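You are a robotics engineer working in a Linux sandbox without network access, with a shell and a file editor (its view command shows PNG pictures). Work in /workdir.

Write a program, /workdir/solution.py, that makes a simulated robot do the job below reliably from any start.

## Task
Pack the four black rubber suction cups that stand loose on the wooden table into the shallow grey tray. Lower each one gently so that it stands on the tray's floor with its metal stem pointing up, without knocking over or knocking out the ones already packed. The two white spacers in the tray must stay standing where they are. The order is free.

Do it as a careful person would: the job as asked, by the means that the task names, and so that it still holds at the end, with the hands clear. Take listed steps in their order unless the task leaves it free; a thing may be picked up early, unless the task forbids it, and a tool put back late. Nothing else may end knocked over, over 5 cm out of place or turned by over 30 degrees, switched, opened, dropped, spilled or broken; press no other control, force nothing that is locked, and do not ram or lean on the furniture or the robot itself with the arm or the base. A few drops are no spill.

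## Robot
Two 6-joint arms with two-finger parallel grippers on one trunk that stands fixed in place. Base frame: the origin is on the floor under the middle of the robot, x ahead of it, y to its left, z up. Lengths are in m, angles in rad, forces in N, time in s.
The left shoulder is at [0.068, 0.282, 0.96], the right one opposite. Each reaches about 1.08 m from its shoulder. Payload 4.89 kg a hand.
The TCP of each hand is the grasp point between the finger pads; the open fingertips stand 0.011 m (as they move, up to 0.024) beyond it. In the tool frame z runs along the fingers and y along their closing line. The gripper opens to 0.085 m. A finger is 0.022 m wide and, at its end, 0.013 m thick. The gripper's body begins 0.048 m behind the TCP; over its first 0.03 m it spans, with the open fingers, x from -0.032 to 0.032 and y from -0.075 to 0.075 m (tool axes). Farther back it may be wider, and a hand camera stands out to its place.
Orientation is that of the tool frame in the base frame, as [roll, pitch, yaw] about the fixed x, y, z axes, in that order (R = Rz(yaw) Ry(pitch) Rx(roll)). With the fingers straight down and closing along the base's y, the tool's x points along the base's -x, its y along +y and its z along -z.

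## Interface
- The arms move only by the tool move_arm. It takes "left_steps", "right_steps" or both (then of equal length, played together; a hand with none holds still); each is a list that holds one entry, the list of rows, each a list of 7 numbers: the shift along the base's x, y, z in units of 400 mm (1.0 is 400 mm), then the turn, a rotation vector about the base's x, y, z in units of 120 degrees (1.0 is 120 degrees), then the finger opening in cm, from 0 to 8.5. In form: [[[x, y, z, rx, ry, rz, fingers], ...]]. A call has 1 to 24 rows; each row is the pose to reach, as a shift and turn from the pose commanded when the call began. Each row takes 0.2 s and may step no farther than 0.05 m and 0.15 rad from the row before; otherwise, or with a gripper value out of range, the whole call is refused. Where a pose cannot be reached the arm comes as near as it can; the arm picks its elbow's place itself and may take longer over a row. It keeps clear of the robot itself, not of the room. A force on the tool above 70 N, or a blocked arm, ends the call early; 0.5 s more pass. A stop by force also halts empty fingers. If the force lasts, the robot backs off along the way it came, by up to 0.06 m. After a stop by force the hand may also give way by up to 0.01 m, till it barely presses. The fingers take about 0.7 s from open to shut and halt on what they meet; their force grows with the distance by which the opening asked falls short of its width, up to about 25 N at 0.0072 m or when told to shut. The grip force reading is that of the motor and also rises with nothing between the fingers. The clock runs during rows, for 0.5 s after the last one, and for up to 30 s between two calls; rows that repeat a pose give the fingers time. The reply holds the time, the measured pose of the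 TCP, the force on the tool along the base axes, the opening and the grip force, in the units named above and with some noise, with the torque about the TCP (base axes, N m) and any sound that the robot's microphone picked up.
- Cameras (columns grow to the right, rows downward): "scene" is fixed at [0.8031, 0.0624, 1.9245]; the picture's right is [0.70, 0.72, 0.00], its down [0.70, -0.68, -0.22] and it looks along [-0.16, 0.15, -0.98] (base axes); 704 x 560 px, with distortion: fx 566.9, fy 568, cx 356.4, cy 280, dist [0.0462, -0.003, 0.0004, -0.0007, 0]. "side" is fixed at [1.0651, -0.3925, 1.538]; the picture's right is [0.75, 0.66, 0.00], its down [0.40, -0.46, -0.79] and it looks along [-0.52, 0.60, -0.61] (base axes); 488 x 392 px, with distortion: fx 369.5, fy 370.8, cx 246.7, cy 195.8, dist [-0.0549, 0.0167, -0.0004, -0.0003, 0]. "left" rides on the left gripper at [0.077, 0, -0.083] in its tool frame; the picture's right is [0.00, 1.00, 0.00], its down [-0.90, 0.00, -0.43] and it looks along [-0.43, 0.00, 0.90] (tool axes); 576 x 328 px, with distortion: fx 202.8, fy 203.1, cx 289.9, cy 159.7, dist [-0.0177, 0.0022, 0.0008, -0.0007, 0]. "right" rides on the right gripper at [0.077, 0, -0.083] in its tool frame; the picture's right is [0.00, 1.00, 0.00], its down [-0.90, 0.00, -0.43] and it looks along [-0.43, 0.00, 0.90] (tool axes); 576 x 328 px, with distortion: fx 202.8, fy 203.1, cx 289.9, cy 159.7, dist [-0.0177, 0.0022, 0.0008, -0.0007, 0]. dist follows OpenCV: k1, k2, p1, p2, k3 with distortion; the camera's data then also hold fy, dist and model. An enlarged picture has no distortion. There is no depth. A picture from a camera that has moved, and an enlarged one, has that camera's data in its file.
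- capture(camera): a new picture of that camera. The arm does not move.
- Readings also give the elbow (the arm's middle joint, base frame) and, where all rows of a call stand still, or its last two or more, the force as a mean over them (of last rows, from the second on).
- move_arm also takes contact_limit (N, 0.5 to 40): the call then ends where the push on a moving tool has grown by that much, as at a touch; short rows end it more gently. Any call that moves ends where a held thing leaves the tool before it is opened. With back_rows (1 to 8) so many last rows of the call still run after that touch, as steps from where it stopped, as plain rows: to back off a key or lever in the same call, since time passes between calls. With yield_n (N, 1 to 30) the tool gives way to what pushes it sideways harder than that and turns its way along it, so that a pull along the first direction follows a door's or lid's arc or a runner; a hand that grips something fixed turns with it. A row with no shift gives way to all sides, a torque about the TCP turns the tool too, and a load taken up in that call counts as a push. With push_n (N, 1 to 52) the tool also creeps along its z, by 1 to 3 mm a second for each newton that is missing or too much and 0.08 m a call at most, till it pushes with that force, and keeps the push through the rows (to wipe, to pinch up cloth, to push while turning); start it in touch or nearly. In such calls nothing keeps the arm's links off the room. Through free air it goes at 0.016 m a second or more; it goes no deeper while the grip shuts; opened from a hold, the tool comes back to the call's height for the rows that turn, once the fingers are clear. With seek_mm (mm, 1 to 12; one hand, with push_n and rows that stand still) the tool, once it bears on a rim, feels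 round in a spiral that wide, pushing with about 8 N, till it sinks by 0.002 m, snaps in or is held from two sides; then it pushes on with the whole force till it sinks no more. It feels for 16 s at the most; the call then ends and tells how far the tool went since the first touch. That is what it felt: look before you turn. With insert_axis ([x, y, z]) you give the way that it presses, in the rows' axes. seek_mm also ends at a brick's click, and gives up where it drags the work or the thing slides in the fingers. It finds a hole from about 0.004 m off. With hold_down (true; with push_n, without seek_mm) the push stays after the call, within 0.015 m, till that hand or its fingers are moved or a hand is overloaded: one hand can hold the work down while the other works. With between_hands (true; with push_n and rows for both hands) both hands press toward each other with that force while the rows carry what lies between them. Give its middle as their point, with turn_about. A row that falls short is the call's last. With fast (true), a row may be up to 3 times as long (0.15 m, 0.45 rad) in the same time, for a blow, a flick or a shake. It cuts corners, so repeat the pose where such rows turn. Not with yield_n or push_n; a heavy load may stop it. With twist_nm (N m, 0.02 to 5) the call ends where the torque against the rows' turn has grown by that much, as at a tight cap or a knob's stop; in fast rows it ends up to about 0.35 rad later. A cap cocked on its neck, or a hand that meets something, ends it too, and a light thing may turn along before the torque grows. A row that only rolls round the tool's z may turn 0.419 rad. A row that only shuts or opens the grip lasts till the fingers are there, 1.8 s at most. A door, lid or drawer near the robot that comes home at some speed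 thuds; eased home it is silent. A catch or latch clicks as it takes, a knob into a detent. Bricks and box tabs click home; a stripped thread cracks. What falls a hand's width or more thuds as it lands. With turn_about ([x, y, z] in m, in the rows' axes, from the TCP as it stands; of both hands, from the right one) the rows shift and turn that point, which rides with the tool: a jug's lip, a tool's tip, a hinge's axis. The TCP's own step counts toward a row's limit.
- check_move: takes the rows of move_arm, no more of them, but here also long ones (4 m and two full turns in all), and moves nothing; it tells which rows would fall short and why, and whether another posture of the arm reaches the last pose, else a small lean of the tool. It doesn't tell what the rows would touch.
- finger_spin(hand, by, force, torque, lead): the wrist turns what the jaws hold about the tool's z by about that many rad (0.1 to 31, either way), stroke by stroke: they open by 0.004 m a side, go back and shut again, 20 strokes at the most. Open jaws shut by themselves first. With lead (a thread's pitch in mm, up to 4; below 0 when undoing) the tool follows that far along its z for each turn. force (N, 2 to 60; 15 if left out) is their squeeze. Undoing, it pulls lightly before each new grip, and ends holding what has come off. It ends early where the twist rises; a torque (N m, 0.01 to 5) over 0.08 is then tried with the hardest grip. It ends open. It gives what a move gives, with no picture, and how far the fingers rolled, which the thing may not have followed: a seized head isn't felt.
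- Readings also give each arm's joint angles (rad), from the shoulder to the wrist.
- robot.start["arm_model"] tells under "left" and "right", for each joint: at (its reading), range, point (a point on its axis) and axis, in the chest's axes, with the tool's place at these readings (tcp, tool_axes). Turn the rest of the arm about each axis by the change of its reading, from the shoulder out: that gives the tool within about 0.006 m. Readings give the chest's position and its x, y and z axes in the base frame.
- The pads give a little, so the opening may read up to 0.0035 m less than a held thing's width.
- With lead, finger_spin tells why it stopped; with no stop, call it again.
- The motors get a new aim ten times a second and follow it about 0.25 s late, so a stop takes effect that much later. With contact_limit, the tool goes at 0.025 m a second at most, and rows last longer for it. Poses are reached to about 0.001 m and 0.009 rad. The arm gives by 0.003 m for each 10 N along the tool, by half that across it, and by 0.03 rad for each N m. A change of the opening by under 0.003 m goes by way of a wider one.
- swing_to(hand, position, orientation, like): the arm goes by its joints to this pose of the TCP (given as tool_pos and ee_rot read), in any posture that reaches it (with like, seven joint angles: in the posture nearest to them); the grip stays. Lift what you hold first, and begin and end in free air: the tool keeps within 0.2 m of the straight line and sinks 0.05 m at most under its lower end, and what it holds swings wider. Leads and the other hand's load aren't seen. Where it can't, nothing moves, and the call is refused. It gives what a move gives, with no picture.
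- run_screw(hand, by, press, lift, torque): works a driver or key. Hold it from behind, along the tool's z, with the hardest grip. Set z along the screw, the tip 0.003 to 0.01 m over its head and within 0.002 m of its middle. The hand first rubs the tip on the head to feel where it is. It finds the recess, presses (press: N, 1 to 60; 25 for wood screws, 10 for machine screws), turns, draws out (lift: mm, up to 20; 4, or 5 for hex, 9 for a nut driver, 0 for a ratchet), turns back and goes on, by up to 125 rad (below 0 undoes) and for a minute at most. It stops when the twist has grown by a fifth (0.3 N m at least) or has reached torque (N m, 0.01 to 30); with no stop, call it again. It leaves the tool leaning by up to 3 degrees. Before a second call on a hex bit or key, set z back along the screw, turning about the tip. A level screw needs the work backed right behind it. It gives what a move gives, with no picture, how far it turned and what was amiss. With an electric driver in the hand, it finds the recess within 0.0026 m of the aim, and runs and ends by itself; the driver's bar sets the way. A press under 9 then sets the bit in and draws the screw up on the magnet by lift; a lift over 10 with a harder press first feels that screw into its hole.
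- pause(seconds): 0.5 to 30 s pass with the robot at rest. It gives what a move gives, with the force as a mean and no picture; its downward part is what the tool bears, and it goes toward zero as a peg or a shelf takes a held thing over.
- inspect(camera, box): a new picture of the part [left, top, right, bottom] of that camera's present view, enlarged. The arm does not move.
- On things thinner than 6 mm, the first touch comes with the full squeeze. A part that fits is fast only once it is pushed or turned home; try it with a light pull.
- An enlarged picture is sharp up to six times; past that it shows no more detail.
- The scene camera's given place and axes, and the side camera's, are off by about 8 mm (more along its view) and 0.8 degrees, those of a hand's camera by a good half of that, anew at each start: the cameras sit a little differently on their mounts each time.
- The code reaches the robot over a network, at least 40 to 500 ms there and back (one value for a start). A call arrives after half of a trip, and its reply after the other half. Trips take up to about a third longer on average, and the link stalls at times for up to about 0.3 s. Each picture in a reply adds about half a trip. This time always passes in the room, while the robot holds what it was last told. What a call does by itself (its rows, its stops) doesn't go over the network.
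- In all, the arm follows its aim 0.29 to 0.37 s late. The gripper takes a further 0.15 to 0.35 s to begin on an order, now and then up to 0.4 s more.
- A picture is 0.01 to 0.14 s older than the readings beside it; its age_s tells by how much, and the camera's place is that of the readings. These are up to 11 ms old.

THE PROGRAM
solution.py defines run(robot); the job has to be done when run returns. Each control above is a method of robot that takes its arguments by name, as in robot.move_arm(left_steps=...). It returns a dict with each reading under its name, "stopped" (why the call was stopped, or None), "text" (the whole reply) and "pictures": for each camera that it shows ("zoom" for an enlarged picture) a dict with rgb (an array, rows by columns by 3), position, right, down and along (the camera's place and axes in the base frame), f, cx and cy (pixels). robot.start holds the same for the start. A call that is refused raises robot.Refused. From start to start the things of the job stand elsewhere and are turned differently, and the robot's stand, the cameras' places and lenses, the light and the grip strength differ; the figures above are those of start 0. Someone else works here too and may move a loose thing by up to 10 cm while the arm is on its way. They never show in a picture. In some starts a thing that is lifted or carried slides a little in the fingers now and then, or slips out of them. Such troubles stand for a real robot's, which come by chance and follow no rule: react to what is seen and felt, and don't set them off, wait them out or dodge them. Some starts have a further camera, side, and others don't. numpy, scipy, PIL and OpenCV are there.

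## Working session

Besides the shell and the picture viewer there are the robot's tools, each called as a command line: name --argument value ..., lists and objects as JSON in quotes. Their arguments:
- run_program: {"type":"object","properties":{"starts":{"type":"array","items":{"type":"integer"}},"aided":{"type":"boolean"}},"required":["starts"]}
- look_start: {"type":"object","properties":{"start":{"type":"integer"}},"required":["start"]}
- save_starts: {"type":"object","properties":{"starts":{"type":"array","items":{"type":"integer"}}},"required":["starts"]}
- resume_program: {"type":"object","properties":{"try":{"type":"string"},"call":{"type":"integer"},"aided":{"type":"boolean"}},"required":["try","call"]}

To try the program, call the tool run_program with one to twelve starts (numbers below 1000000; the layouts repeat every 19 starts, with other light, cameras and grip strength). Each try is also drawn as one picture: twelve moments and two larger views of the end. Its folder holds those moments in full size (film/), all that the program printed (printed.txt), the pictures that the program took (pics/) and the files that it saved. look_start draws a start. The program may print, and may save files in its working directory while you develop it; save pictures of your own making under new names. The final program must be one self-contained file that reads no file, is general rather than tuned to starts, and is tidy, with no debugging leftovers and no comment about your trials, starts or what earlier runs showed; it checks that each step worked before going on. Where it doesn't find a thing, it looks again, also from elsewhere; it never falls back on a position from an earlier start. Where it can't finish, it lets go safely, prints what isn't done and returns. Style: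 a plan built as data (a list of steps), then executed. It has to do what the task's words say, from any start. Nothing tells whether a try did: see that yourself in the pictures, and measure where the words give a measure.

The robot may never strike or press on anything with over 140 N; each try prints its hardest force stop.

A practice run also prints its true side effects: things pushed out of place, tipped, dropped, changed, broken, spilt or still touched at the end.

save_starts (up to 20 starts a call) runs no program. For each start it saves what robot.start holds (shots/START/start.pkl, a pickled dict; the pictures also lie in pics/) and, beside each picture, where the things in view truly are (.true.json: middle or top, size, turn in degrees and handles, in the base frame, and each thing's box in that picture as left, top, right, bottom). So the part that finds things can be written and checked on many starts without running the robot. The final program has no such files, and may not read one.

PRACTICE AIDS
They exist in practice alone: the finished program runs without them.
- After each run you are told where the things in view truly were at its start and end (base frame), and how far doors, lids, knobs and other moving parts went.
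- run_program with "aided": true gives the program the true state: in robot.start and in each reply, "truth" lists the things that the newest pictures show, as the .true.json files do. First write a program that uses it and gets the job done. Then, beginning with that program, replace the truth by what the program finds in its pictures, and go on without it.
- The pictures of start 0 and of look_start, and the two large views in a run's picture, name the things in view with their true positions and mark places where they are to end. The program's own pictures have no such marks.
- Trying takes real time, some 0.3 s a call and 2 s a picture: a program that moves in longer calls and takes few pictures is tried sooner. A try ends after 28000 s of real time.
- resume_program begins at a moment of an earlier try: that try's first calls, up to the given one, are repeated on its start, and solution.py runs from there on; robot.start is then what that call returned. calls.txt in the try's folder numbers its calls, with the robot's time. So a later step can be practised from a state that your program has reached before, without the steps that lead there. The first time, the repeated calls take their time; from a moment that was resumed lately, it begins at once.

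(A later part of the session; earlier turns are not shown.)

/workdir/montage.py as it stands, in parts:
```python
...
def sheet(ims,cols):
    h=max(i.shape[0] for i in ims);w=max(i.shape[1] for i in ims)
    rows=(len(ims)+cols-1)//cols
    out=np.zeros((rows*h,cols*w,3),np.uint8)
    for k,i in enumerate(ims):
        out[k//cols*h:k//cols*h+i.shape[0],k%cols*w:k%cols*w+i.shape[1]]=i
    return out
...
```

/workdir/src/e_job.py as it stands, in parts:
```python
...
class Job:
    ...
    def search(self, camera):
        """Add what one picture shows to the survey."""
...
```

View /workdir/runs/005_start1/film.png

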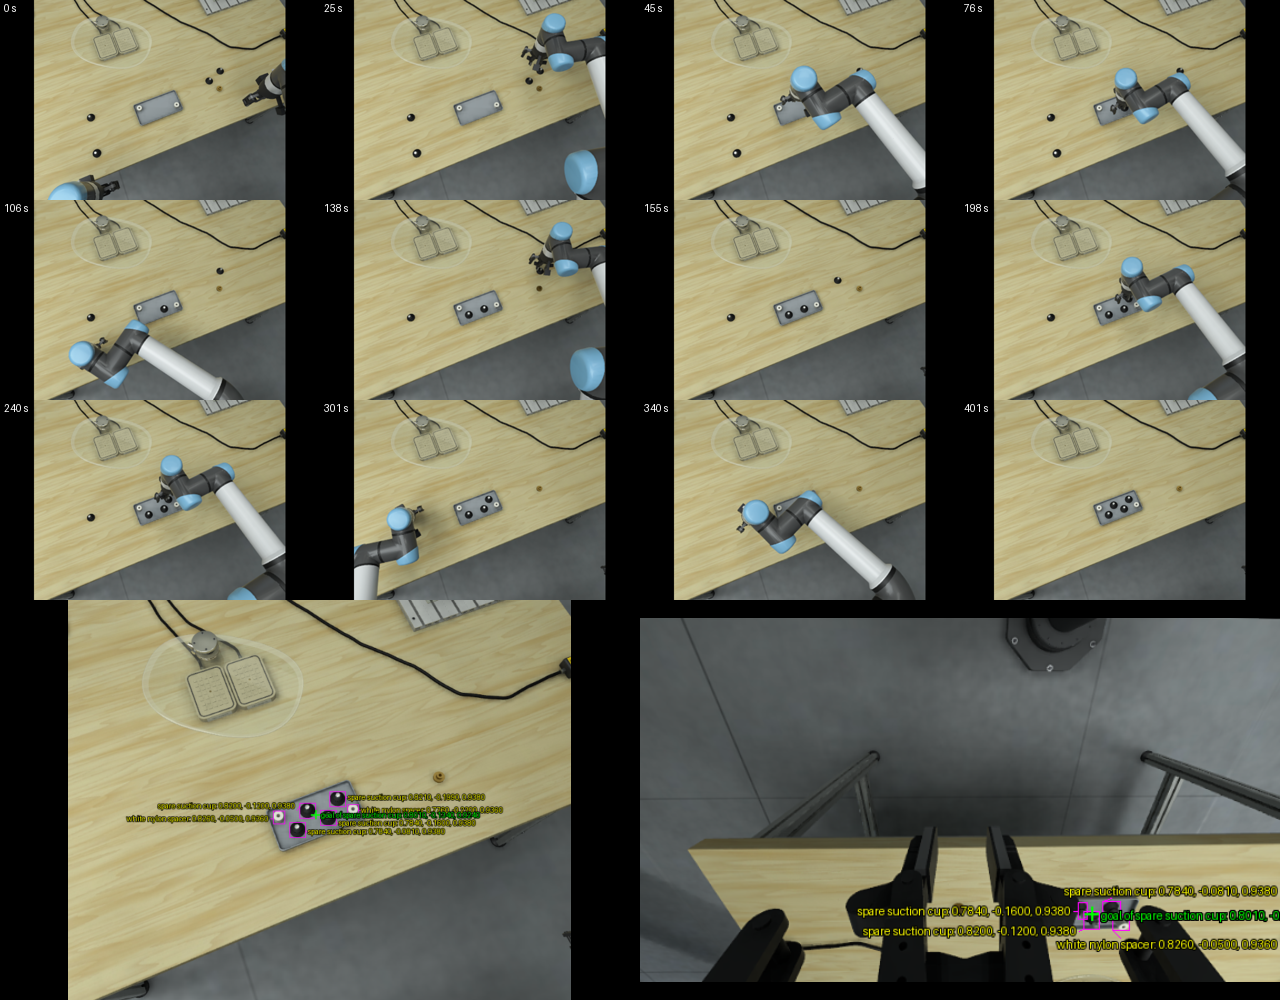

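run_program --starts '[7,8,9,10,11,12,13,14,15,16,17,18]'

```text
start 7: the program ran to its end; ended at 244 s after 109 calls; force stops 0; side effects: none; picture: runs/006_start7/film.png
truly, at the start (base frame, m): spare suction cup middle [0.869, 0.433, 0.934], turned 25.0 degrees; seal tray top [0.75, 0.124, 0.924], turned -90.0 degrees; spare suction cup middle [0.701, 0.517, 0.934], turned -21.0 degrees; spare suction cup middle [0.79, -0.048, 0.934], turned 80.0 degrees; spare suction cup middle [0.664, -0.279, 0.934], turned 175.0 degrees; white nylon spacer middle [0.775, 0.209, 0.936], turned -90.0 degrees; white nylon spacer middle [0.725, 0.039, 0.936], turned -90.0 degrees; brass thumb nut middle [0.73, -0.196, 0.928], turned -90.0 degrees; grey seal tray middle [0.75, 0.124, 0.927], turned -90.0 degrees
truly, at the end (base frame, m): spare suction cup middle [0.768, 0.141, 0.938], turned 9.0 degrees; seal tray top [0.75, 0.123, 0.924], turned -90.0 degrees; spare suction cup middle [0.732, 0.181, 0.938], turned -49.0 degrees; spare suction cup middle [0.731, 0.102, 0.938], turned 64.0 degrees; spare suction cup middle [0.768, 0.064, 0.938], turned -162.0 degrees; white nylon spacer middle [0.775, 0.208, 0.936], turned -90.0 degrees; white nylon spacer middle [0.725, 0.038, 0.936], turned -90.0 degrees
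truly, parts that move: roller wheel turns from 0 (shut) to 360 (open) degrees: 0 at the start, 0 to 0 on the way, 0 at the end
All four cups stand in the tray.

start 8: the program ran to its end; ended at 253 s after 124 calls; force stops 0; side effects: none; picture: runs/006_start8/film.png
truly, at the start (base frame, m): spare suction cup middle [0.84, 0.204, 0.934], turned -44.0 degrees; seal tray top [0.75, -0.15, 0.924], turned -90.0 degrees; spare suction cup middle [0.587, 0.083, 0.934], turned -57.0 degrees; spare suction cup middle [0.735, -0.581, 0.934], turned -118.0 degrees; spare suction cup middle [0.748, -0.387, 0.934], turned -47.0 degrees; white nylon spacer middle [0.775, -0.065, 0.936], turned -90.0 degrees; white nylon spacer middle [0.725, -0.235, 0.936], turned -90.0 degrees; brass thumb nut middle [0.73, -0.47, 0.928], turned -90.0 degrees
truly, at the end (base frame, m): spare suction cup middle [0.768, -0.131, 0.938], turned -69.0 degrees; seal tray top [0.75, -0.15, 0.924], turned -90.0 degrees; spare suction cup middle [0.731, -0.092, 0.938], turned -65.0 degrees; spare suction cup middle [0.768, -0.209, 0.938], turned -73.0 degrees; spare suction cup middle [0.732, -0.17, 0.938], turned -9.0 degrees; white nylon spacer middle [0.775, -0.065, 0.936], turned -90.0 degrees; white nylon spacer middle [0.725, -0.235, 0.936], turned -90.0 degrees; brass thumb nut middle [0.73, -0.47, 0.928], turned -90.0 degrees
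truly, parts that move: roller wheel turns from 0 (shut) to 360 (open) degrees: 0 at the start, 0 to 0 on the way, 0 at the end
All four cups stand in the tray.

start 9: the program ran to its end; ended at 223 s after 107 calls; force stops 0; side effects: none; picture: runs/006_start9/film.png
truly, at the start (base frame, m): spare suction cup middle [0.765, 0.397, 0.934], turned 70.0 degrees; seal tray top [0.75, 0.088, 0.924], turned -90.0 degrees; spare suction cup middle [0.592, 0.301, 0.934], turned 138.0 degrees; spare suction cup middle [0.849, -0.063, 0.934], turned 70.0 degrees; spare suction cup middle [0.85, 0.006, 0.934], turned 113.0 degrees; white nylon spacer middle [0.775, 0.173, 0.936], turned -90.0 degrees; white nylon spacer middle [0.725, 0.003, 0.936], turned -90.0 degrees; brass thumb nut middle [0.73, -0.232, 0.928], turned -90.0 degrees; grey seal tray middle [0.75, 0.088, 0.927], turned -90.0 degrees
truly, at the end (base frame, m): spare suction cup middle [0.769, 0.102, 0.938], turned 66.0 degrees; seal tray top [0.751, 0.088, 0.924], turned -90.0 degrees; spare suction cup middle [0.733, 0.141, 0.938], turned 142.0 degrees; spare suction cup middle [0.771, 0.023, 0.938], turned 74.0 degrees; spare suction cup middle [0.733, 0.062, 0.938], turned 124.0 degrees; white nylon spacer middle [0.776, 0.173, 0.936], turned -90.0 degrees; white nylon spacer middle [0.726, 0.003, 0.936], turned -90.0 degrees
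truly, parts that move: roller wheel turns from 0 (shut) to 360 (open) degrees: 0 at the start, 0 to 0 on the way, 0 at the end
All four cups stand in the tray.

start 10: the program ran to its end; ended at 265 s after 132 calls; force stops 0; side effects: none; picture: runs/006_start10/film.png
truly, at the start (base frame, m): spare suction cup middle [0.894, 0.409, 0.934], turned 151.0 degrees; seal tray top [0.75, 0.2, 0.924], turned -90.0 degrees; spare suction cup middle [0.658, 0.216, 0.934], turned 168.0 degrees; spare suction cup middle [0.871, -0.038, 0.934], turned -159.0 degrees; spare suction cup middle [0.762, -0.025, 0.934], turned 28.0 degrees; white nylon spacer middle [0.775, 0.285, 0.936], turned -90.0 degrees; white nylon spacer middle [0.725, 0.115, 0.936], turned -90.0 degrees; brass thumb nut middle [0.73, -0.12, 0.928], turned -90.0 degrees; grey seal tray middle [0.75, 0.2, 0.927], turned -90.0 degrees
truly, at the end (base frame, m): spare suction cup middle [0.77, 0.217, 0.938], turned 134.0 degrees; seal tray top [0.751, 0.2, 0.924], turned -90.0 degrees; spare suction cup middle [0.732, 0.255, 0.938], turned -163.0 degrees; spare suction cup middle [0.771, 0.139, 0.938], turned -157.0 degrees; spare suction cup middle [0.732, 0.177, 0.938], turned 70.0 degrees; white nylon spacer middle [0.776, 0.285, 0.936], turned -90.0 degrees; white nylon spacer middle [0.726, 0.115, 0.936], turned -90.0 degrees
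truly, parts that move: roller wheel turns from 0 (shut) to 360 (open) degrees: 0 at the start, 0 to 0 on the way, 0 at the end
carry_cup: stopped in row 9 (left hand): the held thing left the tool; the commanded pose is now the measured one
All four cups stand in the tray.

start 11: the program ran to its end; ended at 228 s after 106 calls; force stops 0; side effects: none; picture: runs/006_start11/film.png
truly, at the start (base frame, m): spare suction cup middle [0.608, 0.334, 0.934], turned -66.0 degrees; seal tray top [0.75, 0.234, 0.924], turned -90.0 degrees; spare suction cup middle [0.859, 0.292, 0.934], turned 128.0 degrees; spare suction cup middle [0.825, -0.055, 0.934], turned 133.0 degrees; spare suction cup middle [0.855, 0.123, 0.934], turned 13.0 degrees; white nylon spacer middle [0.775, 0.319, 0.936], turned -90.0 degrees; white nylon spacer middle [0.725, 0.149, 0.936], turned -90.0 degrees; brass thumb nut middle [0.73, -0.086, 0.928], turned -90.0 degrees; grey seal tray middle [0.75, 0.234, 0.927], turned -90.0 degrees; roller wheel middle [0.88, 0.6, 0.936], turned to 0.0 degrees (shut 0.0, open 360.0)
truly, at the end (base frame, m): spare suction cup middle [0.731, 0.289, 0.938], turned -42.0 degrees; seal tray top [0.75, 0.234, 0.924], turned -90.0 degrees; spare suction cup middle [0.768, 0.251, 0.938], turned 136.0 degrees; spare suction cup middle [0.768, 0.173, 0.938], turned 129.0 degrees; spare suction cup middle [0.732, 0.211, 0.938], turned 12.0 degrees; white nylon spacer middle [0.775, 0.319, 0.936], turned -90.0 degrees; white nylon spacer middle [0.725, 0.149, 0.936], turned -90.0 degrees
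truly, parts that move: roller wheel turns from 0 (shut) to 360 (open) degrees: 0 at the start, 0 to 0 on the way, 0 at the end
All four cups stand in the tray.

start 12: the program ran to its end; ended at 222 s after 118 calls; force stops 0; side effects: none; picture: runs/006_start12/film.png
truly, at the start (base frame, m): spare suction cup middle [0.683, 0.515, 0.934], turned -116.0 degrees; seal tray top [0.7, 0.112, 0.924], turned -90.0 degrees; spare suction cup middle [0.811, 0.343, 0.934], turned 6.0 degrees; spare suction cup middle [0.584, 0.031, 0.934], turned -159.0 degrees; spare suction cup middle [0.768, -0.158, 0.934], turned -92.0 degrees; white nylon spacer middle [0.725, 0.197, 0.936], turned -90.0 degrees; white nylon spacer middle [0.675, 0.027, 0.936], turned -90.0 degrees; brass thumb nut middle [0.68, -0.208, 0.928], turned -90.0 degrees; grey seal tray middle [0.7, 0.112, 0.927], turned -90.0 degrees; roller wheel middle [0.83, 0.55, 0.936], turned to 0.0 degrees (shut 0.0, open 360.0)
truly, at the end (base frame, m): spare suction cup middle [0.682, 0.168, 0.938], turned -157.0 degrees; seal tray top [0.7, 0.112, 0.924], turned -90.0 degrees; spare suction cup middle [0.72, 0.13, 0.938], turned 5.0 degrees; spare suction cup middle [0.683, 0.09, 0.938], turned -177.0 degrees; spare suction cup middle [0.72, 0.051, 0.938], turned -44.0 degrees; white nylon spacer middle [0.725, 0.197, 0.936], turned -90.0 degrees; white nylon spacer middle [0.675, 0.027, 0.936], turned -90.0 degrees
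truly, parts that move: roller wheel turns from 0 (shut) to 360 (open) degrees: 0 at the start, 0 to 0 on the way, 0 at the end
reach_for_cup: the cup was moved
All four cups stand in the tray.

start 13: the program ran to its end; ended at 285 s after 132 calls; force stops 0; side effects: none; picture: runs/006_start13/film.png
truly, at the start (base frame, m): spare suction cup middle [0.598, 0.07, 0.934], turned 42.0 degrees; seal tray top [0.75, 0.063, 0.924], turned -90.0 degrees; spare suction cup middle [0.893, 0.446, 0.934], turned -111.0 degrees; spare suction cup middle [0.57, -0.277, 0.934], turned -83.0 degrees; spare suction cup middle [0.613, -0.134, 0.934], turned -94.0 degrees; white nylon spacer middle [0.775, 0.148, 0.936], turned -90.0 degrees; white nylon spacer middle [0.725, -0.022, 0.936], turned -90.0 degrees; brass thumb nut middle [0.73, -0.257, 0.928], turned -90.0 degrees; grey seal tray middle [0.75, 0.063, 0.927], turned -90.0 degrees
truly, at the end (base frame, m): spare suction cup middle [0.77, 0.081, 0.938], turned 64.0 degrees; seal tray top [0.751, 0.062, 0.924], turned -90.0 degrees; spare suction cup middle [0.735, 0.118, 0.938], turned -98.0 degrees; spare suction cup middle [0.772, 0.004, 0.938], turned -45.0 degrees; spare suction cup middle [0.734, 0.04, 0.938], turned -60.0 degrees; white nylon spacer middle [0.776, 0.147, 0.936], turned -90.0 degrees; white nylon spacer middle [0.726, -0.023, 0.936], turned -90.0 degrees
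truly, parts that move: roller wheel turns from 0 (shut) to 360 (open) degrees: 0 at the start, 0 to 0 on the way, 0 at the end
carry_cup: stopped in row 15 (left hand): the held thing left the tool; the commanded pose is now the measured one
All four cups stand in the tray.

start 14: the program ran to its end; ended at 294 s after 136 calls; force stops 0; side effects: none; picture: runs/006_start14/film.png
truly, at the start (base frame, m): spare suction cup middle [0.762, 0.377, 0.934], turned -140.0 degrees; seal tray top [0.77, 0.0, 0.924], turned -90.0 degrees; spare suction cup middle [0.772, 0.191, 0.934], turned -109.0 degrees; spare suction cup middle [0.669, -0.308, 0.934], turned -45.0 degrees; spare suction cup middle [0.9, -0.012, 0.934], turned 61.0 degrees; white nylon spacer middle [0.795, 0.085, 0.936], turned -90.0 degrees; white nylon spacer middle [0.745, -0.085, 0.936], turned -90.0 degrees; grey seal tray middle [0.77, 0.0, 0.927], turned -90.0 degrees; brass thumb nut middle [0.75, -0.32, 0.928], turned -90.0 degrees
truly, at the end (base frame, m): spare suction cup middle [0.753, 0.056, 0.938], turned -162.0 degrees; seal tray top [0.77, 0.0, 0.924], turned -90.0 degrees; spare suction cup middle [0.79, 0.016, 0.938], turned -118.0 degrees; spare suction cup middle [0.792, -0.061, 0.938], turned -3.0 degrees; spare suction cup middle [0.754, -0.023, 0.938], turned 61.0 degrees; white nylon spacer middle [0.795, 0.085, 0.936], turned -90.0 degrees; white nylon spacer middle [0.745, -0.085, 0.936], turned -90.0 degrees
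truly, parts that move: roller wheel turns from 0 (shut) to 360 (open) degrees: 0 at the start, 0 to 0 on the way, 0 at the end
reach_for_cup: the cup was moved
All four cups stand in the tray.

start 15: the program ran to its end; ended at 362 s after 156 calls; force stops 0; side effects: none; picture: runs/006_start15/film.png
truly, at the start (base frame, m): spare suction cup middle [0.675, 0.057, 0.934], turned -38.0 degrees; seal tray top [0.7, -0.095, 0.924], turned -90.0 degrees; spare suction cup middle [0.66, 0.188, 0.934], turned 94.0 degrees; spare suction cup middle [0.67, -0.283, 0.934], turned -60.0 degrees; spare suction cup middle [0.54, -0.26, 0.934], turned 68.0 degrees; white nylon spacer middle [0.725, -0.01, 0.936], turned -90.0 degrees; white nylon spacer middle [0.675, -0.18, 0.936], turned -90.0 degrees; brass thumb nut middle [0.68, -0.415, 0.928], turned -90.0 degrees; grey seal tray middle [0.7, -0.095, 0.927], turned -90.0 degrees
truly, at the end (base frame, m): spare suction cup middle [0.718, -0.077, 0.938], turned -63.0 degrees; seal tray top [0.7, -0.095, 0.924], turned -90.0 degrees; spare suction cup middle [0.682, -0.038, 0.938], turned 61.0 degrees; spare suction cup middle [0.718, -0.155, 0.938], turned -67.0 degrees; spare suction cup middle [0.682, -0.116, 0.938], turned 56.0 degrees; white nylon spacer middle [0.725, -0.01, 0.936], turned -90.0 degrees; white nylon spacer middle [0.675, -0.18, 0.936], turned -90.0 degrees; brass thumb nut middle [0.68, -0.415, 0.928], turned -90.0 degrees
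truly, parts that move: roller wheel turns from 0 (shut) to 360 (open) degrees: 0 at the start, 0 to 0 on the way, 0 at the end
confirm_cup: the cup is not seen standing where it was put
confirm_cup: the cup is not seen standing where it was put
All four cups stand in the tray.

start 16: the program ran to its end; ended at 214 s after 115 calls; force stops 0; side effects: none; picture: runs/006_start16/film.png
truly, at the start (base frame, m): spare suction cup middle [0.779, 0.175, 0.934], turned -168.0 degrees; seal tray top [0.75, -0.243, 0.924], turned -90.0 degrees; spare suction cup middle [0.743, 0.112, 0.934], turned 104.0 degrees; spare suction cup middle [0.623, -0.6, 0.934], turned 20.0 degrees; spare suction cup middle [0.808, -0.511, 0.934], turned 136.0 degrees; white nylon spacer middle [0.775, -0.158, 0.936], turned -90.0 degrees; white nylon spacer middle [0.725, -0.328, 0.936], turned -90.0 degrees; grey seal tray middle [0.75, -0.243, 0.927], turned -90.0 degrees; brass thumb nut middle [0.73, -0.563, 0.928], turned -90.0 degrees
truly, at the end (base frame, m): spare suction cup middle [0.732, -0.184, 0.938], turned 170.0 degrees; seal tray top [0.75, -0.243, 0.924], turned -90.0 degrees; spare suction cup middle [0.767, -0.224, 0.938], turned 51.0 degrees; spare suction cup middle [0.733, -0.262, 0.938], turned 44.0 degrees; spare suction cup middle [0.768, -0.301, 0.938], turned 159.0 degrees; white nylon spacer middle [0.775, -0.158, 0.936], turned -90.0 degrees; white nylon spacer middle [0.725, -0.328, 0.936], turned -90.0 degrees
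truly, parts that move: roller wheel turns from 0 (shut) to 360 (open) degrees: 0 at the start, 0 to 0 on the way, 0 at the end
All four cups stand in the tray.

start 17: the program ran to its end; ended at 464 s after 211 calls; force stops 0; side effects: none; picture: runs/006_start17/film.png
truly, at the start (base frame, m): spare suction cup middle [0.909, 0.24, 0.934], turned -89.0 degrees; seal tray top [0.8, -0.097, 0.924], turned -90.0 degrees; spare suction cup middle [0.842, 0.248, 0.934], turned 142.0 degrees; spare suction cup middle [0.719, -0.541, 0.934], turned 157.0 degrees; spare suction cup middle [0.816, -0.477, 0.934], turned 0.0 degrees; white nylon spacer middle [0.825, -0.012, 0.936], turned -90.0 degrees; white nylon spacer middle [0.775, -0.182, 0.936], turned -90.0 degrees; brass thumb nut middle [0.78, -0.417, 0.928], turned -90.0 degrees
truly, at the end (base frame, m): spare suction cup middle [0.82, -0.08, 0.938], turned -126.0 degrees; seal tray top [0.8, -0.097, 0.924], turned -90.0 degrees; spare suction cup middle [0.785, -0.042, 0.938], turned 132.0 degrees; spare suction cup middle [0.82, -0.159, 0.938], turned 169.0 degrees; spare suction cup middle [0.783, -0.12, 0.938], turned 53.0 degrees; white nylon spacer middle [0.825, -0.012, 0.936], turned -90.0 degrees; white nylon spacer middle [0.775, -0.182, 0.936], turned -90.0 degrees
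truly, parts that move: roller wheel turns from 0 (shut) to 360 (open) degrees: 0 at the start, 0 to 0 on the way, 0 at the end
find_cup: a cup is out of reach
find_cup: a cup is out of reach
All four cups stand in the tray.

start 18: the program ran to its end; ended at 307 s after 163 calls; force stops 0; side effects: none; picture: runs/006_start18/film.png
truly, at the start (base frame, m): spare suction cup middle [0.675, 0.549, 0.934], turned 128.0 degrees; seal tray top [0.75, 0.174, 0.924], turned -90.0 degrees; spare suction cup middle [0.821, 0.543, 0.934], turned -125.0 degrees; spare suction cup middle [0.7, -0.096, 0.934], turned 3.0 degrees; spare suction cup middle [0.858, -0.173, 0.934], turned 45.0 degrees; white nylon spacer middle [0.775, 0.259, 0.936], turned -90.0 degrees; white nylon spacer middle [0.725, 0.089, 0.936], turned -90.0 degrees; grey seal tray middle [0.75, 0.174, 0.927], turned -90.0 degrees; roller wheel middle [0.88, 0.55, 0.936], turned to 0.0 degrees (shut 0.0, open 360.0); brass thumb nut middle [0.73, -0.146, 0.928], turned -90.0 degrees
truly, at the end (base frame, m): spare suction cup middle [0.733, 0.23, 0.938], turned 76.0 degrees; seal tray top [0.75, 0.174, 0.924], turned -90.0 degrees; spare suction cup middle [0.769, 0.192, 0.938], turned -168.0 degrees; spare suction cup middle [0.733, 0.152, 0.938], turned 9.0 degrees; spare suction cup middle [0.769, 0.115, 0.938], turned 66.0 degrees; white nylon spacer middle [0.775, 0.259, 0.936], turned -90.0 degrees; white nylon spacer middle [0.725, 0.089, 0.936], turned -90.0 degrees
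truly, parts that move: roller wheel turns from 0 (shut) to 360 (open) degrees: 0 at the start, 0 to 0 on the way, 0 at the end
confirm_cup: the cup is not seen standing where it was put
reach_for_cup: the cup was moved
All four cups stand in the tray.
```

```bash
cd /workdir && grep -h -B3 "^confirm_cup:" runs/00[56]*/trace.txt | cut -c1-200; echo; cut -c1-250 runs/006_start17/trace.txt | grep -v "^    measure" 
```

```text
release_cup clock 207.2 cpu 0.0 right [821.3, -198.1, 1018.4] w26.6 F[-1.0, -0.3, 0.3]
    measure right [820.0, -198.6, 924.0] -> [818.7, -198.5, 925.1] t132.1 y6 q0.84
confirm_cup clock 207.2 cpu 1.7 right [821.3, -198.1, 1018.4] w26.6 F[-1.0, -0.3, 0.3]
confirm_cup: the cup is not seen standing where it was put
--
release_cup clock 95.9 cpu 0.0 right [717.3, -76.8, 1016.1] w26.4 F[-0.5, 0.9, -0.5]
    measure right [717.1, -77.9, 924.0] -> [715.8, -78.6, 924.7] t132.3 y54 q0.83
confirm_cup clock 95.9 cpu 1.6 right [717.3, -76.8, 1016.1] w26.4 F[-0.5, 0.9, -0.5]
confirm_cup: the cup is not seen standing where it was put
--
release_cup clock 193.0 cpu 0.0 right [681.2, -115.8, 1021.0] w25.8 F[0.1, 0.0, 0.7]
    measure right [681.3, -116.2, 924.0] -> [680.0, -117.5, 924.8] t133.1 y52 q0.85
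confirm_cup clock 193.0 cpu 0.7 right [681.2, -115.8, 1021.0] w25.8 F[0.1, 0.0, 0.7]
confirm_cup: the cup is not seen standing where it was put
--
release_cup clock 88.3 cpu 0.0 left [768.8, 190.6, 1018.6] w26.2 F[0.2, 0.2, 0.3]
    measure left [769.1, 191.9, 924.1] -> [767.7, 192.3, 925.6] t136.7 y13 q0.88
confirm_cup clock 88.3 cpu 0.7 left [768.8, 190.6, 1018.6] w26.2 F[0.2, 0.2, 0.3]
confirm_cup: the cup is not seen standing where it was put

survey clock 5.4 cpu 5.8 level 0.9384 tray [808.5, -85.3, 938.4] 90.6 spacers [] loose [[723.9, -525.0], [820.7, -462.4], [919.0, 252.8], [851.8, 261.1]] packed 0
feel_level clock 54.9 cpu 0.1 right [730.5, -595.0, 1014.0] w7.2 F[0.1, -0.1, -0.3] level 0.9202 tray [808.5, -85.3, 920.2] 90.6 spacers [] loose [[811.4, -554.6], [820.7, -462.4], [919.0, 252.8], [851.8, 261.1]] packed 0
calibrate clock 54.9 cpu 3.0 right [730.5, -595.0, 1014.0] w7.2 F[0.1, -0.1, -0.3] mount [1.7, -1.1, 4.0, 8.5, -7.0, -1.7]
inspect_tray clock 59.3 cpu 3.8 level 0.9202 tray [801.0, -96.0, 920.2] 90.1 spacers [[824.0, -12.0], [774.0, -181.0]] loose [[810.5, -554.0], [820.7, -462.4], [919.0, 252.8], [851.8, 261.1]] packed 0
packing_plan clock 59.3 cpu 4.1
find_cup clock 68.7 cpu 1.0 right [857.8, -463.7, 1034.2] w30.5 F[-0.3, -0.9, -0.8] lean 0 goal [783.0, -120.1, 924.2] stretch 0.843 0.876
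reach_for_cup clock 78.1 cpu 1.0 right [816.3, -476.3, 962.3] w30.5 F[-0.1, -0.1, 0.0] err [0.4, 0.0, -1.1]
take_cup clock 81.2 cpu 0.0 right [816.2, -476.3, 962.3] w10.4 F[-0.7, 0.2, 0.7]
    route [[816, -476, 946], [747, -481, 946], [696, -387, 946], [678, -254, 946], [702, -145, 946], [783, -120, 946]] max z 0.946
carry_cup clock 92.7 cpu 0.4 right [784.6, -119.2, 987.1] w10.4 F[0.0, 0.1, -0.2]
check_slot clock 92.7 cpu 0.6 right [784.6, -119.2, 987.1] w10.4 F[0.0, 0.1, -0.2]
lower_cup clock 101.9 cpu 0.0 right [783.0, -120.1, 966.2] w10.4 F[0.2, -0.8, -0.3] err [-0.3, -0.2, -0.1]
release_cup clock 106.6 cpu 0.0 right [781.9, -120.4, 1017.0] w26.4 F[-0.5, 0.3, -0.3]
confirm_cup clock 106.6 cpu 0.3 right [781.9, -120.4, 1017.0] w26.4 F[-0.5, 0.3, -0.3]
find_cup clock 111.6 cpu 0.9 right [847.8, -562.8, 1032.4] w30.5 F[-0.6, -0.1, 0.4] lean 0 goal [819.6, -158.7, 924.2] stretch 0.849 0.900
reach_for_cup clock 120.9 cpu 0.7 right [810.4, -553.8, 963.3] w30.5 F[0.5, 0.2, -0.6] err [0.1, 0.4, -0.1]
take_cup clock 124.0 cpu 0.0 right [810.5, -553.8, 963.6] w10.4 F[0.4, -0.5, 1.1]
    route [[810, -554, 946], [841, -531, 946], [858, -469, 946], [861, -379, 946], [849, -272, 946], [820, -159, 946]] max z 0.946
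carry_cup clock 134.8 cpu 0.4 right [819.3, -158.6, 990.4] w10.4 F[0.1, -1.3, -0.3]
check_slot clock 134.8 cpu 0.5 right [819.3, -158.6, 990.4] w10.4 F[0.1, -1.3, -0.3]
lower_cup clock 143.3 cpu 0.0 right [820.2, -159.3, 967.5] w10.4 F[0.4, 0.3, 0.6] err [0.2, -0.8, -0.1]
release_cup clock 147.8 cpu 0.0 right [819.9, -158.9, 1017.8] w26.3 F[0.6, -0.2, 0.1]
confirm_cup clock 147.8 cpu 0.5 right [819.9, -158.9, 1017.8] w26.3 F[0.6, -0.2, 0.1]
calibrate clock 169.6 cpu 1.9 left [869.2, 261.8, 1010.3] w30.5 F[-0.4, 0.3, 0.5] mount [-3.0, -3.0, -1.3, 0.4, -0.9, -0.6]
find_cup clock 174.7 cpu 2.6 left [915.4, 253.0, 1038.7] w30.5 F[-0.4, -0.5, -0.7] lean 20 goal [819.0, -80.9, 924.2] stretch 0.865 0.907
reach_for_cup clock 186.6 cpu 0.8 left [900.4, 240.2, 963.8] w30.5 F[0.3, 0.0, -0.6] err [0.3, 0.4, 0.1]
take_cup clock 188.7 cpu 0.0 left [900.4, 240.2, 964.0] w10.1 F[0.2, 0.5, 0.9]
    route [[908, 241, 946], [851, 130, 946], [778, 74, 946], [724, 41, 946], [726, 1, 946], [819, -81, 946]] max z 0.946
carry_cup clock 199.8 cpu 0.5 left [811.9, -76.6, 989.8] w10.1 F[0.6, -0.3, -0.3]
check_slot clock 199.8 cpu 0.7 left [811.9, -76.6, 989.8] w10.1 F[0.6, -0.3, -0.3]
lower_cup clock 208.9 cpu 0.0 left [811.8, -77.3, 967.9] w10.1 F[0.8, 0.6, 0.1] err [-0.4, -0.9, -0.0]
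release_cup clock 213.4 cpu 0.0 left [811.8, -76.5, 1019.5] w26.3 F[0.5, -0.4, -0.4]
confirm_cup clock 213.4 cpu 0.4 left [811.8, -76.5, 1019.5] w26.3 F[0.5, -0.4, -0.4]
find_cup clock 218.0 cpu 1.2 left [857.9, 243.3, 1037.7] w30.3 F[-0.8, 0.8, -0.1] lean 10 goal [782.7, -42.0, 924.2] stretch 0.834 0.905
reach_for_cup clock 226.8 cpu 0.9 left [837.7, 249.7, 963.7] w30.3 F[0.3, 0.0, 0.2] err [0.6, 0.3, -0.2]
take_cup clock 229.8 cpu 0.0 left [837.6, 249.7, 963.8] w10.6 F[0.5, 0.0, 0.0]
    route [[841, 249, 946], [793, 147, 946], [740, 66, 946], [704, 6, 946], [711, -30, 946], [783, -42, 946]] max z 0.946
carry_cup clock 238.0 cpu 0.4 left [777.9, -41.4, 990.1] w10.6 F[-0.6, 0.4, -0.8]
check_slot clock 238.0 cpu 0.6 left [777.9, -41.4, 990.1] w10.6 F[-0.6, 0.4, -0.8]
lower_cup clock 247.6 cpu 0.0 left [780.2, -40.5, 967.8] w10.6 F[0.1, 0.3, 0.5] err [1.0, 0.4, -0.0]
release_cup clock 252.0 cpu 0.0 left [780.6, -40.6, 1017.5] w26.1 F[0.3, 0.0, 0.9]
confirm_cup clock 252.0 cpu 0.4 left [780.6, -40.6, 1017.5] w26.1 F[0.3, 0.0, 0.9]
survey clock 258.2 cpu 5.9 level 0.9202 tray [810.2, -83.9, 920.2] 89.8 spacers [[824.0, -12.0], [774.0, -181.0]] loose [[794.5, -27.6], [792.5, -106.9], [829.3, -147.2], [829.3, -68.8]] packed 0
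inspect_tray clock 271.8 cpu 4.0 level 0.9202 tray [801.3, -96.3, 920.2] 90.1 spacers [[824.3, -11.3], [775.3, -181.3]] loose [[817.9, -81.4]] packed 3
packing_plan clock 271.8 cpu 1.1
find_cup clock 282.7 cpu 1.6 right [832.5, -72.9, 1043.1] w30.0 F[-0.9, -0.1, 0.3] lean 0 goal [695.0, -251.8, 920.2] stretch 1.349 0.729
find_cup: a cup is out of reach
survey clock 290.3 cpu 5.9 level 0.9202 tray [810.1, -83.9, 920.2] 89.8 spacers [[824.3, -11.3], [775.3, -181.3]] loose [[794.5, -27.6], [792.5, -106.9], [829.3, -147.2], [829.3, -68.8]] packed 0
inspect_tray clock 303.8 cpu 3.5 level 0.9202 tray [801.2, -96.2, 920.2] 90.1 spacers [[824.2, -11.2], [775.2, -181.2]] loose [[817.9, -81.2]] packed 3
packing_plan clock 303.8 cpu 1.1
find_cup clock 314.2 cpu 1.0 right [834.3, -73.9, 1042.0] w29.8 F[-0.2, -0.4, -0.6] lean 0 goal [819.6, -80.7, 924.2] stretch 0.930 0.934
reach_for_cup clock 326.4 cpu 0.8 right [818.2, -81.1, 966.9] w30.5 F[-0.6, -0.8, -0.3] err [-0.2, 0.6, -0.5]
take_cup clock 328.4 cpu 0.0 right [818.2, -81.1, 967.0] w10.5 F[0.4, -0.7, -0.2]
    route [[818, -81, 946], [818, -81, 946], [819, -81, 946], [819, -81, 946], [819, -81, 946], [820, -81, 946]] max z 0.946
carry_cup clock 333.8 cpu 0.4 right [820.3, -80.8, 990.1] w10.5 F[-0.1, 0.2, -1.0]
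check_slot clock 333.8 cpu 0.5 right [820.3, -80.8, 990.1] w10.5 F[-0.1, 0.2, -1.0]
lower_cup clock 342.4 cpu 0.0 right [820.0, -81.1, 967.2] w10.5 F[0.1, 0.0, 1.5] err [0.3, -0.5, 0.2]
release_cup clock 346.9 cpu 0.0 right [820.1, -80.5, 1016.8] w26.3 F[0.4, 0.3, -1.0]
confirm_cup clock 346.9 cpu 0.4 right [820.1, -80.5, 1016.8] w26.3 F[0.4, 0.3, -1.0]
survey clock 352.8 cpu 4.6 level 0.9202 tray [810.0, -83.6, 920.2] 89.8 spacers [[824.2, -11.2], [775.2, -181.2]] loose [[830.4, -66.5], [794.5, -27.5], [829.2, -147.0], [792.4, -106.8]] packed 0
inspect_tray clock 365.0 cpu 2.6 level 0.9202 tray [800.8, -96.3, 920.2] 90.2 spacers [[824.8, -11.3], [774.8, -181.3]] loose [[818.8, -79.3]] packed 3
packing_plan clock 365.0 cpu 0.9
find_cup clock 374.3 cpu 1.7 right [834.1, -72.4, 1042.5] w30.0 F[-0.3, 0.2, -0.1] lean 0 goal [700.2, -257.7, 920.2] stretch 1.352 0.733
find_cup: a cup is out of reach
survey clock 382.0 cpu 4.9 level 0.9202 tray [810.0, -83.6, 920.2] 89.8 spacers [[824.8, -11.3], [774.8, -181.3]] loose [[830.4, -66.5], [794.5, -27.5], [792.4, -106.8], [829.2, -147.0]] packed 0
inspect_tray clock 394.6 cpu 3.2 level 0.9202 tray [800.9, -95.4, 920.2] 90.1 spacers [[823.9, -11.4], [774.9, -180.4]] loose [[818.7, -78.8]] packed 3
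packing_plan clock 394.6 cpu 1.0
find_cup clock 404.6 cpu 1.0 right [835.6, -72.9, 1042.4] w30.1 F[0.6, -0.2, 0.4] lean 0 goal [819.2, -80.4, 924.2] stretch 0.932 0.933
reach_for_cup clock 413.3 cpu 0.5 right [818.8, -79.2, 967.7] w30.1 F[0.3, -0.1, -0.1] err [-0.7, 0.5, 0.3]
take_cup clock 416.0 cpu 0.0 right [818.8, -79.2, 967.9] w10.3 F[-0.9, 0.5, 0.8]
    route [[819, -79, 946], [819, -79, 946], [819, -79, 946], [819, -80, 946], [819, -80, 946], [819, -80, 946]] max z 0.946
carry_cup clock 421.2 cpu 0.3 right [818.8, -80.9, 990.5] w10.3 F[1.0, 0.3, -0.1]
check_slot clock 421.2 cpu 0.6 right [818.8, -80.9, 990.5] w10.3 F[1.0, 0.3, -0.1]
lower_cup clock 430.2 cpu 0.0 right [819.1, -79.9, 967.7] w10.3 F[-0.1, -0.2, 0.7] err [0.1, 0.6, -0.2]
release_cup clock 434.7 cpu 0.0 right [819.1, -80.9, 1017.6] w26.3 F[-0.4, 0.2, -0.6]
confirm_cup clock 434.7 cpu 0.3 right [819.1, -80.9, 1017.6] w26.3 F[-0.4, 0.2, -0.6]
survey clock 440.4 cpu 5.4 level 0.9202 tray [810.1, -83.5, 920.2] 89.9 spacers [[823.9, -11.4], [774.9, -180.4]] loose [[830.3, -66.4], [794.5, -27.4], [792.4, -106.7], [829.2, -147.0]] packed 0
inspect_tray clock 453.5 cpu 2.9 level 0.9202 tray [800.9, -96.1, 920.2] 90.2 spacers [[823.9, -11.1], [774.9, -181.1]] loose [] packed 4
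packing_plan clock 453.5 cpu 0.0
All four cups stand in the tray.
```

```bash
cd /workdir && for r in runs/00[56]*; do echo $r $(grep -h "^lower_cup clock" $r/trace.txt | sed 's/.*err //' | tr '\n' ' ') $(grep -h "^lower_cup clock" $r/trace.txt | grep -o " w[0-9.]*" | tr '\n' ' '); done; grep -h -B2 "^reach_for_cup:" runs/00[56]*/trace.txt | cut -c1-200
```

```text
runs/005_start1 [0.1, 0.0, 0.0] [-0.4, 0.6, -0.0] [-0.2, 0.7, -0.1] [0.7, -1.0, 0.0] [0.2, 0.5, 0.0] w10.3 w10.5 w10.4 w10.4 w10.3
runs/005_start2 [0.6, 0.5, 0.2] [-0.5, -1.1, -0.2] [-0.1, -0.5, 0.1] [-0.3, 0.6, -0.1] w10.4 w10.3 w10.5 w10.6
runs/005_start3 [0.1, -0.3, -0.0] [-0.1, -0.2, -0.2] [0.6, -0.1, -0.2] [-0.0, 0.5, -0.0] w10.7 w10.1 w10.6 w10.4
runs/005_start4 [-0.3, 0.2, -0.1] [1.1, 0.0, -0.1] [0.4, -0.4, -0.3] [-0.4, -0.1, 0.0] w10.5 w10.6 w10.3 w10.3
runs/005_start5 [0.2, -0.3, 2.7] [0.2, -0.3, -0.1] [-0.7, -0.4, -0.2] [-0.4, -0.3, 2.8] w10.5 w10.5 w10.3 w10.4
runs/005_start6 [0.0, -0.2, -0.3] [-0.0, 1.0, 0.0] [0.4, 0.3, -0.0] [0.2, -0.3, 0.2] w10.3 w10.0 w10.2 w10.6
runs/006_start10 [0.1, -0.3, 5.7] [-0.7, -1.2, 5.6] [-0.2, -0.1, 0.1] [0.2, -0.1, -0.2] w10.1 w10.0 w10.7 w10.5
runs/006_start11 [0.2, 0.2, 0.0] [0.0, -0.5, -0.1] [0.5, -0.7, 0.0] [-0.8, -0.1, -0.2] w10.3 w10.4 w10.4 w10.3
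runs/006_start12 [0.1, 0.5, 0.1] [0.4, 0.1, 0.2] [0.3, -0.1, 0.2] [-0.6, -0.5, 0.1] w10.4 w10.4 w10.5 w10.4
runs/006_start13 [0.2, 0.6, 3.6] [1.1, -1.1, 0.0] [0.5, -1.2, -0.2] [0.2, 1.2, 4.5] w10.2 w10.4 w10.2 w9.9
runs/006_start14 [-0.3, -0.4, 0.2] [1.5, -0.2, 0.0] [0.4, -0.8, 0.1] [-0.3, 0.9, -0.1] w10.5 w10.7 w10.6 w10.3
runs/006_start15 [-0.1, 0.2, -0.1] [0.4, -0.5, 4.4] [-0.0, -0.4, 3.5] [0.2, 0.8, -0.1] [-0.0, -0.3, 4.6] [-0.0, -0.2, -0.2] w10.2 w10.0 w10.5 w10.3 w9.8 w10.5
runs/006_start16 [0.4, -0.0, 0.2] [-1.1, -1.6, 0.1] [0.3, 1.0, -0.1] [-0.1, 0.3, -0.2] w10.4 w10.7 w10.3 w10.2
runs/006_start17 [-0.3, -0.2, -0.1] [0.2, -0.8, -0.1] [-0.4, -0.9, -0.0] [1.0, 0.4, -0.0] [0.3, -0.5, 0.2] [0.1, 0.6, -0.2] w10.4 w10.4 w10.1 w10.6 w10.5 w10.3
runs/006_start18 [-0.1, -0.4, -0.0] [-0.2, -0.1, 0.2] [0.7, -0.3, 0.0] [-0.0, 0.4, 0.1] [-0.8, 0.4, -0.1] w10.7 w10.3 w10.5 w10.5 w10.6
runs/006_start7 [-0.1, 0.2, -0.0] [-0.2, 0.1, 0.1] [0.1, -0.4, -0.2] [0.3, -0.1, 0.2] w10.4 w10.7 w10.5 w10.1
runs/006_start8 [-0.6, 0.3, 0.2] [-0.5, -0.2, -0.0] [0.0, 0.1, -0.1] [-0.1, 0.3, -0.0] w10.1 w10.4 w10.3 w10.6
runs/006_start9 [-0.6, -0.2, 0.1] [-0.1, -0.4, 0.5] [-0.4, -0.9, 0.4] [0.3, -0.5, -0.1] w10.4 w10.4 w10.1 w10.4
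    measure left [870.5, 127.5, 920.2] -> None q0.00
reach_for_cup clock 54.9 cpu 0.3 left [864.7, 129.4, 983.7] w29.9 F[0.4, -0.1, -0.2] err [-1.8, 0.4, 19.8]
reach_for_cup: the cup was moved
--
    measure left [822.4, 372.4, 920.1] -> None q0.00
reach_for_cup clock 97.0 cpu 0.3 left [821.4, 374.1, 986.4] w30.1 F[-0.2, -0.3, 0.7] err [-1.0, 1.7, 23.1]
reach_for_cup: the cup was moved
--
    measure left [810.2, 343.0, 920.1] -> None q0.00
reach_for_cup clock 53.3 cpu 0.2 left [810.8, 342.6, 984.1] w29.3 F[-0.1, 0.0, -0.1] err [0.6, -0.4, 20.8]
reach_for_cup: the cup was moved
--
    measure right [899.4, -12.5, 920.2] -> None q0.00
reach_for_cup clock 61.1 cpu 0.2 right [889.1, -17.6, 982.8] w30.2 F[0.0, 0.0, 0.9] err [-3.1, -1.0, 19.1]
reach_for_cup: the cup was moved
--
    measure left [700.9, -96.2, 920.1] -> None q0.00
reach_for_cup clock 145.8 cpu 0.3 left [701.0, -95.6, 983.1] w30.3 F[0.7, -0.3, -0.3] err [0.1, 0.6, 19.8]
reach_for_cup: the cup was moved
```

```bash
cd /workdir && cat montage.py; cat runs/006_start10/calls.txt | head -70 | cut -c1-160; ls runs/006_start10/pics | head -80; grep -n "t1[0-9][0-9]\.\|t[1-9][0-9]\.\|t[4-9]\." runs/00[56]*/trace.txt | grep measure | cut -c1-200
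```

```text
import pickle,sys,numpy as np,cv2
def sheet(ims,cols):
    h=max(i.shape[0] for i in ims);w=max(i.shape[1] for i in ims)
    rows=(len(ims)+cols-1)//cols
    out=np.zeros((rows*h,cols*w,3),np.uint8)
    for k,i in enumerate(ims):
        out[k//cols*h:k//cols*h+i.shape[0],k%cols*w:k%cols*w+i.shape[1]]=i
    return out
if __name__=='__main__':
    for name,ss in (('a',range(0,6)),('b',range(6,12)),('c',range(12,19))):
        ims=[]
        for s in ss:
            d=pickle.load(open(f'shots/{s}/start.pkl','rb'))
            im=d['pictures']['scene']['rgb'][...,::-1].copy()
            cv2.putText(im,str(s),(10,30),0,1,(0,0,255),2)
            ims.append(im)
        cv2.imwrite(f'view/scene_{name}.png',sheet(ims,3))
1 2.4 s move_arm
2 6.1 s move_arm
3 6.3 s capture
4 8.2 s inspect
5 9.1 s inspect
6 9.9 s inspect
7 10.8 s inspect
8 17.5 s move_arm
9 17.7 s capture
10 18.2 s inspect
11 22.1 s move_arm
12 22.4 s capture
13 22.8 s inspect
14 25.4 s move_arm
15 29.7 s move_arm
16 29.9 s capture
17 30.4 s inspect
18 34.5 s move_arm
19 37.9 s move_arm
20 40.3 s move_arm
21 42.4 s move_arm
22 45.2 s move_arm
23 45.5 s capture
24 55.4 s move_arm
25 55.6 s capture
26 56.0 s inspect
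27 59.7 s move_arm
28 60.0 s inspect
29 62.5 s move_arm
30 65.2 s move_arm
31 65.5 s inspect
32 67.7 s move_arm
33 70.5 s move_arm
34 74.6 s move_arm
35 74.9 s capture
36 75.7 s inspect
37 78.1 s move_arm
38 80.5 s move_arm
39 82.2 s move_arm
40 84.7 s move_arm
41 85.0 s inspect
42 88.4 s move_arm
43 88.7 s capture
44 89.1 s inspect
45 93.5 s move_arm
46 93.7 s inspect
47 96.3 s move_arm
48 98.7 s move_arm
49 99.0 s inspect
50 101.3 s move_arm
51 104.3 s move_arm
52 106.8 s move_arm
53 108.4 s move_arm
54 110.5 s move_arm
55 114.8 s move_arm
56 115.0 s capture
57 116.7 s inspect
58 117.7 s inspect
59 118.6 s inspect
60 119.5 s inspect
61 126.6 s move_arm
62 126.8 s capture
63 127.7 s inspect
64 133.8 s move_arm
65 134.1 s capture
66 134.5 s inspect
67 138.6 s move_arm
68 138.9 s inspect
69 141.9 s move_arm
70 142.2 s inspect
000_left.json
000_left.png
000_right.json
000_right.png
000_scene.json
000_scene.png
000_side.json
000_side.png
004_scene.json
004_scene.png
005_zoom.json
005_zoom.png
006_zoom.json
006_zoom.png
007_zoom.json
007_zoom.png
008_zoom.json
008_zoom.png
011_left.json
011_left.png
012_zoom.json
012_zoom.png
014_left.json
014_left.png
015_zoom.json
015_zoom.png
020_left.json
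020_left.png
021_zoom.json
021_zoom.png
029_left.json
029_left.png
032_left.json
032_left.png
033_zoom.json
033_zoom.png
035_zoom.json
035_zoom.png
039_zoom.json
039_zoom.png
045_left.json
045_left.png
046_zoom.json
046_zoom.png
052_zoom.json
052_zoom.png
055_left.json
055_left.png
056_zoom.json
056_zoom.png
058_zoom.json
058_zoom.png
062_zoom.json
062_zoom.png
072_scene.json
072_scene.png
073_zoom.json
073_zoom.png
074_zoom.json
074_zoom.png
075_zoom.json
075_zoom.png
076_zoom.json
076_zoom.png
079_left.json
079_left.png
080_zoom.json
080_zoom.png
083_left.json
083_left.png
084_zoom.json
084_zoom.png
086_zoom.json
086_zoom.png
089_zoom.json
089_zoom.png
096_left.json
096_left.png
097_zoom.json
097_zoom.png
runs/005_start1/trace.txt:68:    measure right [820.0, -198.6, 924.0] -> [818.7, -198.5, 925.1] t132.1 y6 q0.84
runs/005_start2/trace.txt:1:    measure scene [790.1, -589.9, 959.9] -> [786.7, -604.0, 936.6] t128.7 y30 q0.89
runs/005_start5/trace.txt:1:    measure scene [718.0, -460.1, 960.0] -> [702.8, -480.1, 903.7] t137.1 y53 q0.89
runs/006_start11/trace.txt:65:    measure scene [732.0, 294.2, 920.2] -> [732.5, 291.6, 940.3] t133.7 y2 q0.87
runs/006_start11/trace.txt:66:    measure scene [770.0, 258.2, 920.2] -> [768.4, 252.4, 944.9] t134.9 y58 q0.86
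runs/006_start11/trace.txt:67:    measure scene [732.0, 218.2, 920.2] -> [732.6, 212.5, 945.0] t140.1 y35 q0.87
runs/006_start12/trace.txt:1:    measure scene [755.9, -128.1, 959.9] -> [752.0, -148.3, 926.9] t127.1 y47 q0.86
runs/006_start13/trace.txt:2:    measure scene [884.0, 420.0, 959.9] -> [886.7, 444.0, 924.2] t125.9 y6 q0.88
runs/006_start15/trace.txt:24:    measure right [717.1, -77.9, 924.0] -> [715.8, -78.6, 924.7] t132.3 y54 q0.83
runs/006_start15/trace.txt:59:    measure right [681.3, -116.2, 924.0] -> [680.0, -117.5, 924.8] t133.1 y52 q0.85
runs/006_start17/trace.txt:76:    measure right [815.3, -82.3, 924.2] -> [817.9, -81.4, 925.2] t132.6 y15 q0.84
runs/006_start17/trace.txt:81:    measure right [815.9, -83.4, 924.2] -> [817.5, -82.1, 925.6] t136.8 y49 q0.88
runs/006_start17/trace.txt:90:    measure right [815.2, -82.2, 924.2] -> [817.9, -81.2, 925.2] t133.0 y37 q0.85
runs/006_start17/trace.txt:114:    measure right [816.8, -80.3, 924.2] -> [818.8, -79.3, 925.1] t133.2 y14 q0.86
runs/006_start17/trace.txt:119:    measure right [816.8, -81.3, 924.2] -> [818.4, -79.7, 925.2] t136.8 y59 q0.88
runs/006_start17/trace.txt:128:    measure right [816.9, -81.4, 924.2] -> [818.7, -78.8, 924.9] t132.8 y13 q0.85
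runs/006_start18/trace.txt:24:    measure left [769.1, 191.9, 924.1] -> [767.7, 192.3, 925.6] t136.7 y13 q0.88
runs/006_start8/trace.txt:1:    measure scene [738.0, -304.2, 960.1] -> [747.0, -351.2, 926.6] t77.6 y15 q0.81
runs/006_start8/trace.txt:2:    measure scene [724.0, -484.2, 960.1] -> [729.2, -516.2, 942.9] t68.1 y24 q0.75
```

```bash
cd /workdir && cat > lib_runs.py <<'EOF'
import re,json,glob,numpy as np,cv2
from PIL import Image
def pic(path):
    d=json.load(open(path[:-4]+'.json'));d['rgb']=np.array(Image.open(path).convert('RGB'));return d
def zooms(run):
    "pair zoom pictures with trace lines"
    zs=sorted(glob.glob(run+'/pics/*_zoom.png'));out=[];k=0
    for l in open(run+'/trace.txt'):
        if l.startswith('    measure') and not(l.rstrip().endswith('q0.00') and False):
            out.append((zs[k],l.strip()));k+=1
        elif l.startswith('check_slot clock'):
            out.append((zs[k],l.strip()));k+=1
    assert k==len(zs),(run,k,len(zs))
    return out
EOF
python3 - <<'EOF'
from lib_runs import *
from montage import sheet
ims=[];held=[]
for r in sorted(glob.glob('runs/00[56]*')):
    try: zs=zooms(r)
    except Exception as e: print(e);continue
    lows=[l.split('err')[-1].strip() for l in open(r+'/trace.txt') if l.startswith('lower_cup clock')]
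    k=0
    for p,l in zs:
        m=re.search(r' t([\d.]+) y',l)
        im=cv2.imread(p)
        if m and float(m.group(1))>10:
            im=cv2.resize(im,(300,300));cv2.putText(im,r[9:]+' '+p[-12:-9],(5,20),0,.6,(0,0,255),2);ims.append(im)
        if l.startswith('check_slot'):
            if r[9:] in('start5','start10','start13','start15'):
                im=cv2.resize(im,(300,300));cv2.putText(im,r[9:]+' '+lows[k].split(',')[-1],(5,20),0,.6,(0,0,255),2);held.append(im)
            k+=1
cv2.imwrite('view/amb.png',sheet(ims,5));cv2.imwrite('view/held.png',sheet(held,5))
EOF
cat runs/006_start10/pics/046_zoom.json
```

```text
list index out of range
{"position": [0.6939, 0.237, 1.0735], "right": [0.2682, 0.9633, 0.0021], "down": [0.8682, -0.2426, 0.4327], "along": [0.4174, -0.1142, -0.9015], "f": 760.1, "cx": 292.9, "cy": 81.3, "age_s": 0.018}
```

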